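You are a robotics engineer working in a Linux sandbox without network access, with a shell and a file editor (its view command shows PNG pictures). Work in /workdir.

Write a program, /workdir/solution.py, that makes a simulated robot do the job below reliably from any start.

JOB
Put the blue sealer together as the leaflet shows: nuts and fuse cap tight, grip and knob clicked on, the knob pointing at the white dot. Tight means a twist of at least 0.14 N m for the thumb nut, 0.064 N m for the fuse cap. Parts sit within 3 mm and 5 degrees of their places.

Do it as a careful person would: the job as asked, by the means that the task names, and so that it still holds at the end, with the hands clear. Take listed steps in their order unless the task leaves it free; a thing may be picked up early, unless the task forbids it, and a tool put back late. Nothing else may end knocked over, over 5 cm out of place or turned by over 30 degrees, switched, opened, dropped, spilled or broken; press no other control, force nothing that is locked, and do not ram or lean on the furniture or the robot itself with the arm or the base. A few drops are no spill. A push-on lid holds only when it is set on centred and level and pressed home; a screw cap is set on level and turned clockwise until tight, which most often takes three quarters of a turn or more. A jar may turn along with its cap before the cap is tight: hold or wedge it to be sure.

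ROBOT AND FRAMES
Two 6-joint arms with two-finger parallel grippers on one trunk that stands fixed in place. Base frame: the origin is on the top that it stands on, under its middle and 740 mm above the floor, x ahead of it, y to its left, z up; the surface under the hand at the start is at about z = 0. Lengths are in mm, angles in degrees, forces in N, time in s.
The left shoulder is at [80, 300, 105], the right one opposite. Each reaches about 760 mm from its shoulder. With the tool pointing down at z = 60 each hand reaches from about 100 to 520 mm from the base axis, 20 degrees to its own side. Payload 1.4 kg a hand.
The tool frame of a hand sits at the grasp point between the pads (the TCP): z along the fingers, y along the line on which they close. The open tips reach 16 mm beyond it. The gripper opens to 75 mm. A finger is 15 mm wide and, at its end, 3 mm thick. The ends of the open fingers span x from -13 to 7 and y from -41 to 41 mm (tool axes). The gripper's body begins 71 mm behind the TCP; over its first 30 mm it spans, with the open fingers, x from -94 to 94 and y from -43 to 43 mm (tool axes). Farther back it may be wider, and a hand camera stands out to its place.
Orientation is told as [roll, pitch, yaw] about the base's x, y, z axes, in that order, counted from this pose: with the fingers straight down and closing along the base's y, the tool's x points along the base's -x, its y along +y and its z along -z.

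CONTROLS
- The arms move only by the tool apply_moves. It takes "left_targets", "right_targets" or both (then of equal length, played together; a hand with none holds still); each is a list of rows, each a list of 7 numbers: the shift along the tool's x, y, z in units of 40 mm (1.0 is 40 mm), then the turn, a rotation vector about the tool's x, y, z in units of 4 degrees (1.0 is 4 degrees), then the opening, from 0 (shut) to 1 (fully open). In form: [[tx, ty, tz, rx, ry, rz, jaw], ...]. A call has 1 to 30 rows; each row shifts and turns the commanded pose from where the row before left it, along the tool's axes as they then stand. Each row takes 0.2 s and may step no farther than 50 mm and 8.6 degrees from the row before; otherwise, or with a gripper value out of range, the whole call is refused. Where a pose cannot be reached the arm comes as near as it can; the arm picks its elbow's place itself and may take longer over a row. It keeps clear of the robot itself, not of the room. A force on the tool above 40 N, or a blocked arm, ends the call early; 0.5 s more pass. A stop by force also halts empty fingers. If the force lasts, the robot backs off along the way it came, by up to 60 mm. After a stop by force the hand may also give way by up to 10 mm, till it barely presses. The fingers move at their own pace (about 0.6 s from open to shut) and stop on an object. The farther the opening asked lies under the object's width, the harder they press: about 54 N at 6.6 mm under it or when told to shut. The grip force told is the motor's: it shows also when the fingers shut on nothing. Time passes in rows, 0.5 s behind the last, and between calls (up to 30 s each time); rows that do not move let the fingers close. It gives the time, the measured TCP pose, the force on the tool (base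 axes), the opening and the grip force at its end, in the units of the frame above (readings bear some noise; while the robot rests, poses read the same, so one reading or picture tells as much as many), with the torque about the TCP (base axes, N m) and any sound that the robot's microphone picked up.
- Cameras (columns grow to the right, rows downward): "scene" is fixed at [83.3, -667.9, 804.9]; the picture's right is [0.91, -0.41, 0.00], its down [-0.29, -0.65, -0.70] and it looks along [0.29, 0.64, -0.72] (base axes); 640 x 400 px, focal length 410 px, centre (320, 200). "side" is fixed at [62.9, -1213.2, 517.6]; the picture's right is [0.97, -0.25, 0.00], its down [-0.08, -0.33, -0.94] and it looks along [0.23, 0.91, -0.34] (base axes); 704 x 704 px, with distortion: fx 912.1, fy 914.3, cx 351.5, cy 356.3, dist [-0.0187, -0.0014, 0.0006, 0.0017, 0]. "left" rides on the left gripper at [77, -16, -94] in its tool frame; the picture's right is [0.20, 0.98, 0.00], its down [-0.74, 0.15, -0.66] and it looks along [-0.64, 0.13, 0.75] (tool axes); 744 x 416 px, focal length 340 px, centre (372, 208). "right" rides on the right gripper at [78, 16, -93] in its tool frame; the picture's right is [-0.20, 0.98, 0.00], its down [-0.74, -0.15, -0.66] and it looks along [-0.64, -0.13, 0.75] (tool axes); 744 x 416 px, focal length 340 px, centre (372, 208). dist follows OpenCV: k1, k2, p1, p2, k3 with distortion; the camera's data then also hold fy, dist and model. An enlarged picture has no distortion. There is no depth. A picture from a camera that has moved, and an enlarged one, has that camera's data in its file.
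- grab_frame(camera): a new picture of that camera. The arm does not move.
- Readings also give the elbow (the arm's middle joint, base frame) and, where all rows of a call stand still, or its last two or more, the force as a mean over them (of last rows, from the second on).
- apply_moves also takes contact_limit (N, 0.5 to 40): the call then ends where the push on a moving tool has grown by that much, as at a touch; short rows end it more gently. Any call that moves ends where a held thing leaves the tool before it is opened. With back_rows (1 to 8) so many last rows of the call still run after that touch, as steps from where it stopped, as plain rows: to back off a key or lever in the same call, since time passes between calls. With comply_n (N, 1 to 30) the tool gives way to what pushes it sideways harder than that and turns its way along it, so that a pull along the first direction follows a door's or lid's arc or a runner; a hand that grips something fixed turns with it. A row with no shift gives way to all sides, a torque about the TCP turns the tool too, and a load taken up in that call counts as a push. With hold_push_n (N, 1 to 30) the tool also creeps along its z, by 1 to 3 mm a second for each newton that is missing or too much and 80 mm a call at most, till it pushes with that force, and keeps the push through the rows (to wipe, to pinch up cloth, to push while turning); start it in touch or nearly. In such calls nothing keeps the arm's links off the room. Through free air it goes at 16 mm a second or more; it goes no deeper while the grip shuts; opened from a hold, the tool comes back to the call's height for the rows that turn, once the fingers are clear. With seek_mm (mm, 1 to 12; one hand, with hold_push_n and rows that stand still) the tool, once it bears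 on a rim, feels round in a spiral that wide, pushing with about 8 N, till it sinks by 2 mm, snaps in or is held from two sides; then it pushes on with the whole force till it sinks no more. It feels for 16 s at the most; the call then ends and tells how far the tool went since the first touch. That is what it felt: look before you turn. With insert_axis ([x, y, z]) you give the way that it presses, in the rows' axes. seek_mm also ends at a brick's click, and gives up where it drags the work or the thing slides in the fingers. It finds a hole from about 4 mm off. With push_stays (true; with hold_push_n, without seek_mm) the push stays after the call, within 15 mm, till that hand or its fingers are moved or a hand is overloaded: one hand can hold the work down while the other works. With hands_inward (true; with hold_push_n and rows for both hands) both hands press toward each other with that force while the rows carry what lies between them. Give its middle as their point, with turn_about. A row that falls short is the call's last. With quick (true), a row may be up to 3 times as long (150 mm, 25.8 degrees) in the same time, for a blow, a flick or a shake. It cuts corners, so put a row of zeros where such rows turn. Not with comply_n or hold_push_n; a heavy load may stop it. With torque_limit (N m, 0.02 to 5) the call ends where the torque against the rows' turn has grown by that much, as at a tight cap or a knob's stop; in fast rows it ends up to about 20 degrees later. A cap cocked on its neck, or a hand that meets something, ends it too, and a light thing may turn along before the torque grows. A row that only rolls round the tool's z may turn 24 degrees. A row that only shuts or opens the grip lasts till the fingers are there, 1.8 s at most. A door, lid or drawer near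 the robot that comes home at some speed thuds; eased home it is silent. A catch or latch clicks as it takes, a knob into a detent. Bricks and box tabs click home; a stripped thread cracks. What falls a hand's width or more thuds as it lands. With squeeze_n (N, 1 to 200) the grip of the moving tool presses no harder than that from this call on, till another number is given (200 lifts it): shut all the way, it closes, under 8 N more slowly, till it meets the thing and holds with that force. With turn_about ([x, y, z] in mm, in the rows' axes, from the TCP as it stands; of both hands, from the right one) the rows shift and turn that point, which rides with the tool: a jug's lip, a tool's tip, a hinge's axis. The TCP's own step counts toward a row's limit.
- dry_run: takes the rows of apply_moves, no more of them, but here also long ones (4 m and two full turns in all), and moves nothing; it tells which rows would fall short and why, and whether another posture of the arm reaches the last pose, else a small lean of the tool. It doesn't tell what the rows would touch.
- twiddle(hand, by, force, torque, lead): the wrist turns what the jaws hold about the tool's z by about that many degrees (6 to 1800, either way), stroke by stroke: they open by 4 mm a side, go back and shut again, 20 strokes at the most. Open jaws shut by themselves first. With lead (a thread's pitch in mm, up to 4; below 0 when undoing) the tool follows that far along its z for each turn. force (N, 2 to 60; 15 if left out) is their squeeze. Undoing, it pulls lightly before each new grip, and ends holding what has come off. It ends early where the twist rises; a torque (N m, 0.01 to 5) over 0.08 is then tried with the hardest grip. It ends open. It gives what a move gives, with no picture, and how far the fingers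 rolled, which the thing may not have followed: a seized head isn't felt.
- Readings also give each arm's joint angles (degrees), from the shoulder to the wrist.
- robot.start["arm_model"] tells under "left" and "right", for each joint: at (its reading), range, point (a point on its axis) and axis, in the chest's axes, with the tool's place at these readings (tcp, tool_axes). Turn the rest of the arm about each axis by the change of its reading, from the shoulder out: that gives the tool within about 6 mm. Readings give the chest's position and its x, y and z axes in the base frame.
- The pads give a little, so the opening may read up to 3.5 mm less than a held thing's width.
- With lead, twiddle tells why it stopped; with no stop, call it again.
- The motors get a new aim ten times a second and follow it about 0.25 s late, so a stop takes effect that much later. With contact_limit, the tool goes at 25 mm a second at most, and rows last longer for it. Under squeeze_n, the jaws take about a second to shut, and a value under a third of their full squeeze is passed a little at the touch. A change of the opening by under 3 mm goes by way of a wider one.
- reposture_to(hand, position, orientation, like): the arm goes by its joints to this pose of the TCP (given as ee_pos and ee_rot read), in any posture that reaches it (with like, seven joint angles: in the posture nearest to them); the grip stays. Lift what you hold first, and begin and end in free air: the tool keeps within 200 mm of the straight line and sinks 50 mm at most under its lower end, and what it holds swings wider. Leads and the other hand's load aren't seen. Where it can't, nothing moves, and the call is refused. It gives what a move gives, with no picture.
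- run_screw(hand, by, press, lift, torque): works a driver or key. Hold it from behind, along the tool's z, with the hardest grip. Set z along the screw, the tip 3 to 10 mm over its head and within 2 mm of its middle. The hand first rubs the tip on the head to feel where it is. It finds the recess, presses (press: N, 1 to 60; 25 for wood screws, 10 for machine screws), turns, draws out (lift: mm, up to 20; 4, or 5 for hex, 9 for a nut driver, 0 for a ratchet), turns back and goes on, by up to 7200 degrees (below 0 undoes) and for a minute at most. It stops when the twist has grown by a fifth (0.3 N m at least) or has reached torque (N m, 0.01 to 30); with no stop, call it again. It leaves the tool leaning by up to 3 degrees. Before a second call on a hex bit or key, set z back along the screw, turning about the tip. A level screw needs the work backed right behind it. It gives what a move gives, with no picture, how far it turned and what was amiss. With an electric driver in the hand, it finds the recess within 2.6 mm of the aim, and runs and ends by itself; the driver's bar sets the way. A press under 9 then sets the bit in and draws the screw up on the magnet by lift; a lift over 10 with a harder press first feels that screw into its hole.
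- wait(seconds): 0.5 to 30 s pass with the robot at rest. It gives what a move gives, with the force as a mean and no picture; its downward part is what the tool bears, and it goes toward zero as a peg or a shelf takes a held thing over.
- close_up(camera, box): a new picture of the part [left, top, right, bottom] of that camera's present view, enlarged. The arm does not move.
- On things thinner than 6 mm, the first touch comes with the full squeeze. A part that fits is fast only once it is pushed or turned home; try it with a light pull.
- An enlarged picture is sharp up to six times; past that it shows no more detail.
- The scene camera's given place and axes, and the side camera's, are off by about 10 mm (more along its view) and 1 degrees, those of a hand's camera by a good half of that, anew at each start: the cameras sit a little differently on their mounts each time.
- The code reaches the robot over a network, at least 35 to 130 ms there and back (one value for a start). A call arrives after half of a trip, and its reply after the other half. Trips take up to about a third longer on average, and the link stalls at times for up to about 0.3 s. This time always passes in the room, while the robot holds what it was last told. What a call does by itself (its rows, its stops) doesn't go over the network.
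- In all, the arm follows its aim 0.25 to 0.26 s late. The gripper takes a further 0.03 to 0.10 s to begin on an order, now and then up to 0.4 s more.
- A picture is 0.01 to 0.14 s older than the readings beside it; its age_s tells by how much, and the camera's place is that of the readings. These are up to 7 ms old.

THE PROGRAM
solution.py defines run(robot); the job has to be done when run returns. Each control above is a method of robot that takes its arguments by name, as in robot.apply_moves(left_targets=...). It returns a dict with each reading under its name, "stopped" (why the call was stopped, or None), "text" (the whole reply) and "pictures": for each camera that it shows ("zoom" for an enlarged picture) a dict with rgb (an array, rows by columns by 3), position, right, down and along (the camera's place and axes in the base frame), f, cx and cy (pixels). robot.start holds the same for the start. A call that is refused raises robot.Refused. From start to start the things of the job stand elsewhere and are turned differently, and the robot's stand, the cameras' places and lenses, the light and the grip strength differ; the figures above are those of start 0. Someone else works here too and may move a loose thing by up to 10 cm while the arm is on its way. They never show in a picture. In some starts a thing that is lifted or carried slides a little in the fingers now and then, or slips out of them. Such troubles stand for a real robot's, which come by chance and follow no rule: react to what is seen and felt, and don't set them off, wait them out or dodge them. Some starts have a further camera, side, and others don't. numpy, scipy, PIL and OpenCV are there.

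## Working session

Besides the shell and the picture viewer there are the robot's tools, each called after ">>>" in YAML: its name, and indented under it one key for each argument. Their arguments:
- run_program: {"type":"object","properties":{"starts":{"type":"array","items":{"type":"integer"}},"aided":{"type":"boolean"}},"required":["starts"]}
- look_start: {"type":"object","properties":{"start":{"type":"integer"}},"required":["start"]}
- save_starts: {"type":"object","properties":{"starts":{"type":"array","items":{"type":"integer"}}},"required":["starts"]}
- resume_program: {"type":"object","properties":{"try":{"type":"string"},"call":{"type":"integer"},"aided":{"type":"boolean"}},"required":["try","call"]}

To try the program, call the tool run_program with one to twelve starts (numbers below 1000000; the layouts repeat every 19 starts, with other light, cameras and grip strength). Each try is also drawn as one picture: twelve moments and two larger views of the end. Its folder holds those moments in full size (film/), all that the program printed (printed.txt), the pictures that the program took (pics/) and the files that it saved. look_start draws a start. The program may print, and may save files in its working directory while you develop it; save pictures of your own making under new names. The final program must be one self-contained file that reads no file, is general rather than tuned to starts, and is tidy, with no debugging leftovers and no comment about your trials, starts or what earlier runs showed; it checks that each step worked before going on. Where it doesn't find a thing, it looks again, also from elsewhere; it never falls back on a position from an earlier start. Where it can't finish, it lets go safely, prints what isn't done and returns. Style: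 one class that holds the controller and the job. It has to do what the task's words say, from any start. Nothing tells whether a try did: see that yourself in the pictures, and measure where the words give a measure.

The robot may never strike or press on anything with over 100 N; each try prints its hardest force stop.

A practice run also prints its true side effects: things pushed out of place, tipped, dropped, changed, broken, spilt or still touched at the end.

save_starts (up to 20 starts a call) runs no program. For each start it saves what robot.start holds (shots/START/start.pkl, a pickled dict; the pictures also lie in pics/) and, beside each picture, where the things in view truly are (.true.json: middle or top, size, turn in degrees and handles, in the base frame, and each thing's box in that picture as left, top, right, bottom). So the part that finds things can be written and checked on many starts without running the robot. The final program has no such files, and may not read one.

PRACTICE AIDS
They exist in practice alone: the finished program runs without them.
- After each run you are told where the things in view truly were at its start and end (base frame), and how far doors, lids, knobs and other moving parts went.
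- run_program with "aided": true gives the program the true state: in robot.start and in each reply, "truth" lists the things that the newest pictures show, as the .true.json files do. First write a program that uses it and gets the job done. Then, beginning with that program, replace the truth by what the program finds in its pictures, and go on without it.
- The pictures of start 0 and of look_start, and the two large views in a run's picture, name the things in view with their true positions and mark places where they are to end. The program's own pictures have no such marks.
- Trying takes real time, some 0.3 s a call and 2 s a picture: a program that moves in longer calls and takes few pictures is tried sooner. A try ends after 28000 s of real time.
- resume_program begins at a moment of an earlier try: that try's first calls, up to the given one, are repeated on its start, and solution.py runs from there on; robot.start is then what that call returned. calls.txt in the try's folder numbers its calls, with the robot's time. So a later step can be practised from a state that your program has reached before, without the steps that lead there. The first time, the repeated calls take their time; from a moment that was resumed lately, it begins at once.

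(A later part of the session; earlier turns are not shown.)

```bash
cd /workdir; ls; wc -l src/*.py; cat src/a_geometry.py src/b_vision.py
```

```text
__pycache__
dev
pics
runs
shots
solution.py
src
start0
truth_tab.py
  165 src/a_geometry.py
  305 src/b_vision.py
  116 src/c_models.py
  420 src/d_job.py
  176 src/e_find.py
   76 src/f_plan.py
  149 src/g_handle.py
  138 src/h_fit.py
 1545 total
"""Puts the blue sealer together with two arms.

Every thing is modelled as a few convex bodies whose edges are fitted to the hand cameras' pictures.
The fingers calibrate the cameras' mounts and the sealer's base calibrates the arms. Each part is then
found, picked, measured in the hand, set in its place and checked, in the order of the leaflet.
Lengths are in mm and angles in degrees; a pose is a 4 x 4 matrix.
"""
from dataclasses import dataclass
from types import SimpleNamespace

import cv2
import numpy as np
from scipy import fft
from scipy.optimize import least_squares
from scipy.spatial import ConvexHull
from scipy.spatial.distance import cdist
from scipy.spatial.transform import Rotation

# ---------------------------------------------------------------- geometry

X, Y, Z = range(3)
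SAME = np.eye(4)
DOWN = np.diag([-1.0, 1, -1, 1])


def shift(x=0.0, y=0.0, z=0.0):
    offset = np.stack(np.broadcast_arrays(x, y, z), -1)
    pose = np.tile(SAME, offset.shape[:-1] + (1, 1))
    pose[..., :3, 3] = offset
    return pose


def turn(axis, degrees):
    angle = np.radians(degrees)
    pose = np.tile(SAME, angle.shape + (1, 1))
    a, b = (axis + 1) % 3, (axis + 2) % 3
    pose[..., a, a] = pose[..., b, b] = np.cos(angle)
    pose[..., a, b], pose[..., b, a] = -np.sin(angle), np.sin(angle)
    return pose


def nudge(step):
    """The motion given by a shift and a rotation vector."""
    step = np.asarray(step, float)
    pose = shift(*step.T[:3])
    pose[..., :3, :3] = Rotation.from_rotvec(step[..., 3:], degrees=True).as_matrix()
    return pose


def step_between(one, other):
    """The shift and rotation vector, in the axes of one pose, that lead to the other."""
    pose = inverse(one) @ other
    return np.concatenate([pose[..., :3, 3], Rotation.from_matrix(pose[..., :3, :3]).as_rotvec(degrees=True)], -1)


def inverse(pose):
    return np.linalg.inv(pose)


def apply(pose, points):
    return np.asarray(points, float) @ np.swapaxes(pose[..., :3, :3], -1, -2) + pose[..., None, :3, 3]


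def place_of(pose):
    return pose[..., :3, 3]


def yaw_of(pose):
    return np.degrees(np.arctan2(pose[..., 1, 0], pose[..., 0, 0]))


def levelled(pose, z):
    return shift(*pose[:2, 3], z) @ turn(Z, yaw_of(pose))


def length(vector):
    return np.linalg.norm(vector, axis=-1)


def unit(vector):
    return vector / np.maximum(length(vector), 1e-9)[..., None]


def grid(*values):
    """All combinations of the given values, one to a row."""
    return np.stack(np.meshgrid(*values, indexing="ij"), -1).reshape(-1, len(values)).astype(float)


# ---------------------------------------------------------------- the arms

SIDES = {"left": 1, "right": -1}
OTHER = {"left": "right", "right": "left"}
ROOTS = {hand: shift(60, 300 * side, 105) for hand, side in SIDES.items()}
LOWEST = np.array([-148, -88, -74, -178, -88, -118.0])
HIGHEST = np.array([148, 118, 85, -2, 88, 118.0])
LINKS = ((Y, (20, 0, 0)), (Y, (0, 0, 264)), (Y, (245, 0, 60)), (X, (0, 0, -74)), (Z, (0, 0, 0)))
FLANGE = shift(-44, 0, -166.3) @ DOWN


def links(root, joints):
    """The poses of an arm's links, from the shoulder to the tool."""
    poses = [root @ turn(Z, joints[..., 0])]
    for i, (axis, offset) in enumerate(LINKS, 1):
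        poses.append(poses[-1] @ shift(*offset) @ turn(axis, joints[..., i]))
    return poses + [poses[-1] @ FLANGE]


def tool_at(root, joints):
    return links(root, joints)[-1]


def joints_for(root, tool):
    """The joint angles that bring the tool to a pose; not numbers where it is out of reach."""
    wrist = inverse(root) @ tool @ inverse(FLANGE)
    x, y, z = np.moveaxis(place_of(wrist), -1, 0)
    swing = np.degrees(np.arctan2(y, x))
    axes = turn(Z, -swing) @ wrist
    pitch = np.arctan2(axes[..., 0, 2], axes[..., 2, 2])
    out, up = np.hypot(x, y) - 20 + 74 * np.sin(pitch), z + 74 * np.cos(pitch)
    span, upper, fore = np.hypot(out, up), 264, np.hypot(245, 60)
    with np.errstate(invalid="ignore"):
        shoulder = np.arctan2(out, up) - np.arccos((upper ** 2 + span ** 2 - fore ** 2) / (2 * upper * span))
        elbow = np.arccos((span ** 2 - upper ** 2 - fore ** 2) / (2 * upper * fore)) - np.arctan2(245, 60)
    lean, roll = -np.arcsin(np.clip(axes[..., 1, 2], -1, 1)), np.arctan2(axes[..., 1, 0], axes[..., 1, 1])
    return np.degrees(np.stack([np.radians(swing), shoulder, elbow, pitch - shoulder - elbow, lean, roll], -1))


def read_tool(reply, hand):
    roll, pitch, yaw = reply[hand + "_ee_rot"]
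    return shift(*reply[hand + "_ee_pos"]) @ turn(Z, yaw) @ turn(Y, pitch) @ turn(X, roll) @ DOWN


def read_joints(reply, hand):
    """The joint angles, worked out from the tool's pose, which is told more finely than they are."""
    return joints_for(ROOTS[hand], read_tool(reply, hand))


def beads(start, end, radius, count):
    return np.c_[np.linspace(start, end, count), np.full(count, radius)]


# Balls (x, y, z, radius) that fill the links, by the link's number, and a finger, from its pad outward.
LINK_BALLS = {
    1: beads((0, 0, 40), (0, 0, 264), 42, 6),
    2: beads((0, 0, 60), (245, 0, 60), 40, 7),
    3: beads((50, 0, -74), (72, 0, -74), 42, 2),
    6: np.r_[beads((-44, 0, -170), (-44, 0, -105), 35, 3), beads((-10, 0, -120), (55, 0, -103), 12, 4),
             beads((6, -32, -76), (6, 32, -76), 15, 4), beads((-82, -32, -82), (-82, 32, -82), 19, 4)],
}
CAMERA_BALL = (80, -16, -100, 22)
FINGER_BALLS = np.r_[beads((4, 1.4, 15), (-4, 1.4, 15), 1.4, 4), beads((4.5, 2, 9), (-8, 2, 9), 2, 4),
                     beads((4.5, 2.6, 1), (-14, 2.6, 1), 2.6, 4), beads((4, 3.6, -10), (-22, 3.6, -10), 3.6, 4),
                     beads((2, 6, -24), (-32, 5, -24), 6, 4), beads((0, 10, -42), (-48, 7, -42), 9, 4),
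                     beads((-2, 12, -60), (-88, 6, -62), 12, 5)]


def arm_balls(hand, root, joints, opening, load=()):
    """The middles and radii of the balls that fill an arm, its fingers and, last, what they hold."""
    poses = links(root, joints)
    fingers = [(FINGER_BALLS + [0, opening / 2, 0, 0]) * [1, side, 1, 1] for side in (1, -1)]
    camera = np.multiply([CAMERA_BALL], [1, SIDES[hand], 1, 1])
    groups = list(LINK_BALLS.items()) + [(6, np.vstack([camera, *fingers, np.reshape(load, (-1, 4))]))]
    middles = np.concatenate([apply(poses[link], balls[:, :3]) for link, balls in groups], -2)
    return middles, np.concatenate([balls[:, 3] for _, balls in groups])


# ---------------------------------------------------------------- bodies and pictures

# What makes a material stand out from what lies round it: weights on the logarithms of red, green and blue.
TINTS = {"blue": (-1, 0, 1), "unblue": (1, 0, -1), "brass": (0.5, 0.5, -1), "red": (1, -0.5, -0.5),
         "black": (-0.4, -0.4, -0.2), "white": (0.6, 0.4, 0), "any": (0, 0, 0)}
LOGS = np.log(np.arange(256, dtype=np.float32) + 8)


def solid(corners, tint=None, soft=0.0, creases=False, weight=1.0):
    """A convex body: the hull of its corners, grown by `soft`. Without a tint it only hides things."""
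    corners = np.asarray(corners, float)
    hull = ConvexHull(corners)
    face, gone = np.nonzero(hull.neighbors > np.arange(len(hull.neighbors))[:, None])
    one, other = hull.equations[face, :3], hull.equations[hull.neighbors[face, gone], :3]
    a, b = (corners[hull.simplices[face, (gone + k) % 3]] for k in (1, 2))
    cuts = (length(b - a) // 8 + 1).astype(int) * ((one * other).sum(1) < 0.99999)
    edge = np.repeat(np.arange(len(cuts)), cuts)
    pieces = (b - a)[edge] / cuts[edge, None]
    starts = a[edge] + pieces * (np.arange(len(edge)) - (np.cumsum(cuts) - cuts)[edge])[:, None]
    low, high = corners.min(0) - soft, corners.max(0) + soft
    return SimpleNamespace(corners=corners, tint=tint, soft=soft, creases=creases, weight=weight, middle=(low + high) / 2,
                           half=(high - low) / 2, planes=np.unique(hull.equations.round(5), axis=0) - [0, 0, 0, soft],
                           starts=starts, pieces=pieces, one=one[edge], other=other[edge])


def box(x, y, z, tint=None, soft=0.0, **more):
    return solid(grid(*[(min(span) + soft, max(span) - soft) for span in (x, y, z)]), tint, soft, **more)


def lathe(at, profile, tint=None, axis=Z, **more):
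    """A round body about the line through `at`; the profile lists (radius, height)."""
    corners = [(r * np.cos(a), r * np.sin(a), h) for r, h in profile for a in np.arange(36) * np.pi / 18]
    return solid(np.roll(corners, axis - Z, axis=1) + at, tint, **more)


def rod(at, radius, low, high, tint=None, bevel=0.0, **more):
    return lathe(at, [(radius, low), (radius, high - bevel), (radius - bevel, high)], tint, **more)


def disc(at, radius, tint="any", **more):
    """A round mark, or the mouth of a hole."""
    return rod(at, radius, -0.02, 0.02, tint, **more)


def placed(bodies, pose):
    """The larger bodies of a model, moved to a pose, as mere obstacles."""
    return [solid(apply(pose, body.corners), soft=body.soft) for body in bodies if body.half.min() > 0.3]


def edges_of(body, eye, focal, spacing):
    """Points about `spacing` pixels apart on the edges seen from `eye`, their normals, and which are on the rim."""
    rays = body.starts - eye
    first, second = (body.one * rays).sum(1) < 0, (body.other * rays).sum(1) < 0
    rim = first != second
    keep = np.flatnonzero(rim | first & second & ((body.one * body.other).sum(1) < 0.5) & body.creases)
    across = np.cross(body.pieces[keep], unit(rays[keep]))
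    pixels = length(across) * focal / length(rays[keep])
    total = np.r_[0, np.cumsum(pixels)]
    marks = np.arange(spacing / 2, total[-1], spacing)
    i = np.searchsorted(total, marks) - 1
    edge = keep[i]
    normals = unit(across[i])
    normals *= np.sign((normals * (body.one + body.other)[edge]).sum(1))[:, None]
    points = body.starts[edge] + body.pieces[edge] * ((marks - total[i]) / pixels[i])[:, None]
    return points + body.soft * normals * rim[edge, None], normals, rim[edge]


def hidden_by(body, eye, points, margin=0.0):
    far = length(points - eye)
    rays = (points - eye) / far[:, None]
    middle = body.middle - eye
    hit = middle @ middle - (rays @ middle) ** 2 < (length(body.half) + 2 * margin) ** 2
    if hit.any():
        slope = rays[hit] @ body.planes[:, :3].T
        cut = (margin - body.planes[:, :3] @ eye - body.planes[:, 3]) / np.where(abs(slope) < 1e-9, 1e-9, slope)
        enter, leave = np.where(slope <= -1e-9, cut, 0).max(1), np.where(slope > -1e-9, cut, np.inf).min(1)
        hit[hit] = (enter < leave) & (enter < far[hit] - 0.4)
    return hit


def make_view(picture, camera, blockers=()):
    """A picture with its camera's pose and the things (bodies, pose, margin) that may block the sight."""
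    rgb = np.asarray(picture["rgb"], np.uint8)
    return SimpleNamespace(rgb=rgb, focal=picture["f"], centre=np.array([picture["cx"], picture["cy"]]) - 0.5,
                           size=np.array(rgb.shape[1::-1]), camera=camera, blockers=list(blockers))


def project(view, points):
    local = apply(inverse(view.camera), points)
    return local[..., :2] / np.maximum(local[..., 2:], 1e-3) * view.focal + view.centre


def in_sight(view, points):
    pixels = project(view, points)
    seen = ((pixels > 3) & (pixels < view.size - 4)).all(1)
    for bodies, pose, margin in view.blockers:
        back = inverse(pose)
        eye, local = place_of(back @ view.camera), apply(back, points)
        for body in bodies:
            seen[seen] = ~hidden_by(body, eye, local[seen], margin)
    return seen


def on_level(view, pixel, z):
    ray = view.camera[:3, :3] @ np.r_[(pixel - view.centre) / view.focal, 1]
    return place_of(view.camera) + ray * (z - view.camera[2, 3]) / min(ray[2], -0.05)


def sample(image, pixels):
    pixels = np.asarray(pixels, np.float32)
    return cv2.remap(np.float32(image), pixels[..., 0], pixels[..., 1], cv2.INTER_LINEAR, borderMode=cv2.BORDER_REPLICATE)


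def outline(view, bodies, pose, spacing=4.0):
    """The edges of a model that a view should show."""
    eye = place_of(inverse(pose) @ view.camera)
    found = {i: edges_of(body, eye, view.focal, spacing) for i, body in enumerate(bodies) if body.tint}
    owner = np.concatenate([np.full(len(edges[0]), i) for i, edges in found.items()])
    points, normals, rim = (np.concatenate(x) for x in zip(*found.values()))
    seen = in_sight(view, apply(pose, points))
    for i, body in enumerate(bodies):
        test = seen & (owner != i)
        seen[test] = ~hidden_by(body, eye, points[test])
    owner, points = owner[seen], points[seen]
    return SimpleNamespace(view=view, owner=owner, points=points, pixels=project(view, apply(pose, points)),
                           normals=unit(normals[seen] @ (inverse(view.camera) @ pose)[:2, :3].T),
                           weights=np.array([body.weight for body in bodies])[owner],
                           tints=np.array([TINTS[body.tint or "any"] for body in bodies])[owner] * rim[seen, None])


def trace(edges, reach):
    """Adds to an outline the edges that its picture shows across it, up to `reach` pixels away."""
    steps = np.arange(-reach - 3, reach + 4)
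    lines = edges.pixels[:, None] + steps[:, None] * edges.normals[:, None]
    beside = edges.normals[:, None, ::-1] * [1, -1]
    colour = sum(np.split(sample(edges.view.rgb, np.vstack([lines + k * beside for k in (-1.2, 0, 1.2)])), 3)) / 3
    slope = length(colour[:, 3:-1] - colour[:, 1:-3])
    before, peak, after = slope[:, :-2], slope[:, 1:-1], slope[:, 2:]
    contrast = (peak / (colour[:, 3:-3].mean(2) + 25)) ** 2
    tint = np.einsum("nlc,nc->nl", np.log(colour + 8), edges.tints)
    stands_out = np.where(edges.tints.any(1)[:, None], np.clip((tint[:, :-6] - tint[:, 6:]) / 0.2, 0, 1), 1)
    edges.strength = ((peak > before) & (peak >= after)) * stands_out * contrast / (contrast + 0.12 ** 2)
    edges.offsets = steps[3:-3] + np.clip((before - after) / np.minimum(2 * (before + after - 2 * peak), -1e-6), -0.5, 0.5)
    return edges


def match(edges, pose, blur):
    """How far each point lies from its edge (pixels), how surely, and how that changes with the pose."""
    local = inverse(edges.view.camera) @ pose
    points = apply(local, edges.points)
    flat = points[:, :2] / points[:, 2:]
    gaps = edges.offsets - ((flat * edges.view.focal + edges.view.centre - edges.pixels) * edges.normals).sum(1)[:, None]
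    odds = edges.strength * np.exp(-0.5 * (gaps / blur) ** 2)
    total = odds.sum(1)
    push = np.c_[edges.normals, -(flat * edges.normals).sum(1)] * edges.view.focal / points[:, 2:] @ local[:3, :3]
    return (odds * gaps).sum(1) / (total + 1e-9), 1.2 * total / (total + 0.2), np.c_[push, np.radians(np.cross(edges.points, push))]


def fit(views, bodies, guess, slack, reach=6.0, start=None, axes=None):
    """Fits a model's edges to pictures. `slack` is how far the guess may be off along and about its axes (or those
    of `axes`) and `reach` how many pixels to search. Gives the pose and the share of its edges that were met."""
    pose = guess if start is None else start
    spin = np.kron(np.eye(2), guess[:3, :3].T @ (guess if axes is None else axes)[:3, :3])
    stiffness = spin / np.square(slack) @ spin.T
    for stage in np.geomspace(reach, 2.5, 2 + int(np.log2(reach / 2.5))):
        outlines = [outline(view, bodies, pose) for view in views]
        outlines = [trace(edges, int(1.5 * stage + 1)) for edges in outlines if len(edges.points)]
        if not outlines:
            return guess, 0.0
        weights = np.concatenate([edges.weights for edges in outlines])
        for blur in np.geomspace(stage / 1.5, stage / 3, 6):
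            gap, sure, change = (np.concatenate(x) for x in zip(*(match(edges, pose, blur) for edges in outlines)))
            trust = sure * weights / (2 * blur) ** 2
            pull = change.T @ (trust * gap) - stiffness @ step_between(guess, pose)
            pose = pose @ nudge(np.linalg.solve(change.T * trust @ change + stiffness, pull))
    return pose, float(sure @ weights / max(weights.sum(), 20))


def edge_field(logs, tint, blur):
    """Which way a tint falls off at each pixel, as complex numbers up to 1; without a tint, with doubled angles."""
    level = cv2.GaussianBlur(logs @ np.float32(tint if any(tint) else (0.4, 0.4, 0.2)), (0, 0), blur)
    right, down = (cv2.Sobel(level, -1, k, 1 - k, scale=-(blur + 0.5) / 8) for k in (1, 0))
    size = np.sqrt(right ** 2 + down ** 2 + (0.08 if any(tint) else 0.04) ** 2)
    fall = cv2.merge([right / size, down / size]).view(np.complex64)[..., 0]
    return fall if any(tint) else fall ** 2


def search(views, bodies, pose, steps, blur, fewest=12):
    """Of the poses that the steps lead to, the one whose edges the pictures bear out best, and how well (up to 1)."""
    poses, scores, total = pose @ nudge(steps), np.zeros(len(steps)), 0
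    for view in views:
        edges, frames = outline(view, bodies, pose, 1.5 + 2 * blur), np.float32(inverse(view.camera) @ poses)
        if not len(edges.points):
            continue
        total += edges.weights.sum()
        x, y, z = (frames[:, row] @ np.float32(np.c_[edges.points, np.ones(len(edges.points))]).T for row in range(3))
        u, v = ((p / z * view.focal + float(middle + 1.5)).clip(0, int(size) + 1).astype(np.int32)
                for p, middle, size in zip((x, y), view.centre, view.size))
        left, top = (max(0, p.min() - 3 - int(3 * blur)) for p in (u, v))
        logs = LOGS[view.rgb[top:v.max() + 3 + int(3 * blur), left:u.max() + 3 + int(3 * blur)]]
        cells = (v - top) * (logs.shape[1] + 2) + u - left
        for tint in np.unique(edges.tints, axis=0):
            some = (edges.tints == tint).all(1)
            normals = (edges.normals[some] @ [1, -1j]) ** (1 if any(tint) else 2) * edges.weights[some]
            scores += (np.pad(edge_field(logs, tint, blur), 1).take(cells[:, some]) @ np.complex64(normals)).real
    return poses[scores.argmax()], scores.max() / max(total, fewest)


def steps_round(pose, view, across, depth=(0,), tilt=(0,), yaw=(0,), along=None):
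    """Trial steps from a pose: along and across the thing, up and down the line of sight, and turns."""
    steps = grid(across if along is None else along, across, depth, tilt, tilt, yaw)
    steps[:, :3] = steps[:, :3] * [1, 1, 0] + steps[:, 2:3] * unit(place_of(inverse(pose) @ view.camera))
    return steps


def spaced(limit, step):
    return np.arange(-(limit // step), limit // step + 1) * float(step)


def flattened(views, area, level, scale):
    """The pictures laid flat at a level (logarithms of their colours), each with its share in every cell."""
    xs, ys = (np.arange(*span, scale) for span in area)
    coarse = grid(ys[2::5], xs[2::5], [level])[:, [1, 0, 2]]
    cells = np.array([(scale, 0, xs[0]), (0, scale, ys[0]), (0, 0, level), (0, 0, 1)])
    flats, worths = [], []
    for view in views:
        sight = place_of(view.camera) - coarse
        worth = (in_sight(view, coarse) * unit(sight)[:, 2].clip(0) ** 3 * (300 / length(sight)) ** 2).reshape(len(ys[2::5]), -1)
        if worth.any():
            lens = np.array([(view.focal, 0, view.centre[0], 0), (0, view.focal, view.centre[1], 0), (0, 0, 1, 0)])
            flats.append(cv2.warpPerspective(LOGS[view.rgb], lens @ inverse(view.camera) @ cells, (len(xs), len(ys)),
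                                             flags=cv2.WARP_INVERSE_MAP | cv2.INTER_LINEAR, borderMode=cv2.BORDER_REPLICATE))
            worths.append(cv2.resize(cv2.erode(np.float32(worth), np.ones((2, 2))), (len(xs), len(ys))))
    total = sum(worths) + 0.01
    return [(flat, worth / total) for flat, worth in zip(flats, worths)]


def scan(views, bodies, rest, area, period, count):
    """The likeliest places on the table for a model that lies as `rest` says, with their scores.
    The pictures are laid flat at the height of its outline, which is then tried at every place and turn."""
    above = SimpleNamespace(camera=shift(0, 0, 3000) @ turn(X, 180), focal=3000, centre=np.array([500, 500]),
                            size=np.array([1000, 1000]), blockers=[])
    edges = outline(above, bodies, rest, 2)
    points = apply(rest, edges.points)
    level, radius = np.median(points[:, 2]), length(points[:, :2]).max()
    scale = max(1.5, radius / 32)
    near = abs(points[:, 2] - level) < 12
    spots, normals = points[near, :2] @ [1, 1j] / scale, edges.normals[near] @ [1, -1j]
    tints, weights = edges.tints[near], edges.weights[near] / edges.weights[near].sum()
    flats = flattened(views, area, level, scale)
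    if not flats:
        return []
    size, half = flats[0][1].shape, int(radius / scale) + 2
    shape = [fft.next_fast_len(side + half) for side in size]
    spectra = {tuple(tint): fft.fft2(sum(edge_field(logs, tint, 0.9) * share for logs, share in flats), shape)
               for tint in np.unique(tints, axis=0)}
    best, yaws = np.zeros(size), np.zeros(size)
    for yaw in np.arange(0, max(period, 1), np.degrees(2 * scale / radius)):
        spin, product = np.exp(1j * np.radians(yaw)), 0
        for tint, spectrum in spectra.items():
            some = (tints == tint).all(1)
            at, stamp = (spots[some] * spin).round(), np.zeros(shape, np.complex64)
            np.add.at(stamp, (at.imag.astype(int), at.real.astype(int)), weights[some] * (normals[some] * spin) ** (1 if any(tint) else 2))
            product = product + spectrum * fft.fft2(stamp).conj()
        score = fft.ifft2(product).real[:size[0], :size[1]]
        best, yaws = np.maximum(best, score), np.where(score > best, yaw, yaws)
    peaks = np.argwhere((best == cv2.dilate(best, np.ones((half // 2 + 5,) * 2))) & (best > 0.1))
    peaks = sorted(map(tuple, peaks), key=lambda peak: -best[peak])[:count]
    return [(shift(area[0][0] + column * scale, area[1][0] + row * scale) @ turn(Z, yaws[row, column]) @ rest, best[row, column])
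            for row, column in peaks]


def corners_of(bodies, inward=0.0):
    return np.vstack([body.middle + (body.half - inward).clip(0) * grid([-1, 1], [-1, 1], [-1, 1]) for body in bodies])


def marks_of(bodies):
    """A few points that stand for a model: its middle, its ends or its corners, by its size."""
    corners = np.vstack([body.corners for body in bodies if body.tint])
    low, high = corners.min(0), corners.max(0)
    return grid(*[(a, b) if b - a > 60 else [(a + b) / 2] for a, b in zip(low, high)])


def best_views(views, bodies, pose, count):
    """The views that show most of a model, from near and from above."""
    points = apply(pose, corners_of(bodies[:3], 3))
    points = np.vstack([points, (points + points.mean(0)) / 2])
    sights = np.array([place_of(view.camera) - points.mean(0) for view in views])
    worth = np.array([in_sight(view, points).mean() ** 3 * view.focal for view in views]) * unit(sights)[:, 2] / length(sights).clip(200)
    return [views[i] for i in np.argsort(-worth)[:count] if worth[i] > max(0.1, 0.3 * worth.max())]


def likeness(view, bodies, pose):
    """How well a picture shows a model at a pose: its edges, its first body's tint and how much of it is in sight."""
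    pixel = view.focal / length(place_of(view.camera) - place_of(pose))
    edges = outline(view, bodies, pose)
    rim = (edges.owner == 0) & edges.tints.any(1)
    tinted = 1.0
    if rim.any():
        inside, outside = (np.log(sample(view.rgb, (edges.pixels + mm * pixel * edges.normals)[None, rim])[0] + 8) for mm in (-3, 7))
        tinted = np.clip(np.median(((inside - outside) * edges.tints[rim]).sum(1)) / (0.3 if bodies[0].tint == "black" else 0.15), 0.4, 1)
    whole = outline(SimpleNamespace(**{**vars(view), "blockers": [], "centre": view.centre + 1000, "size": view.size + 2000}), bodies, pose)
    shown = min(1, edges.weights.sum() / (0.7 * whole.weights.sum() + 1e-9))
    return search([view], bodies, pose, np.zeros((1, 6)), max(0.7, 0.3 * pixel))[1] * tinted * shown
```

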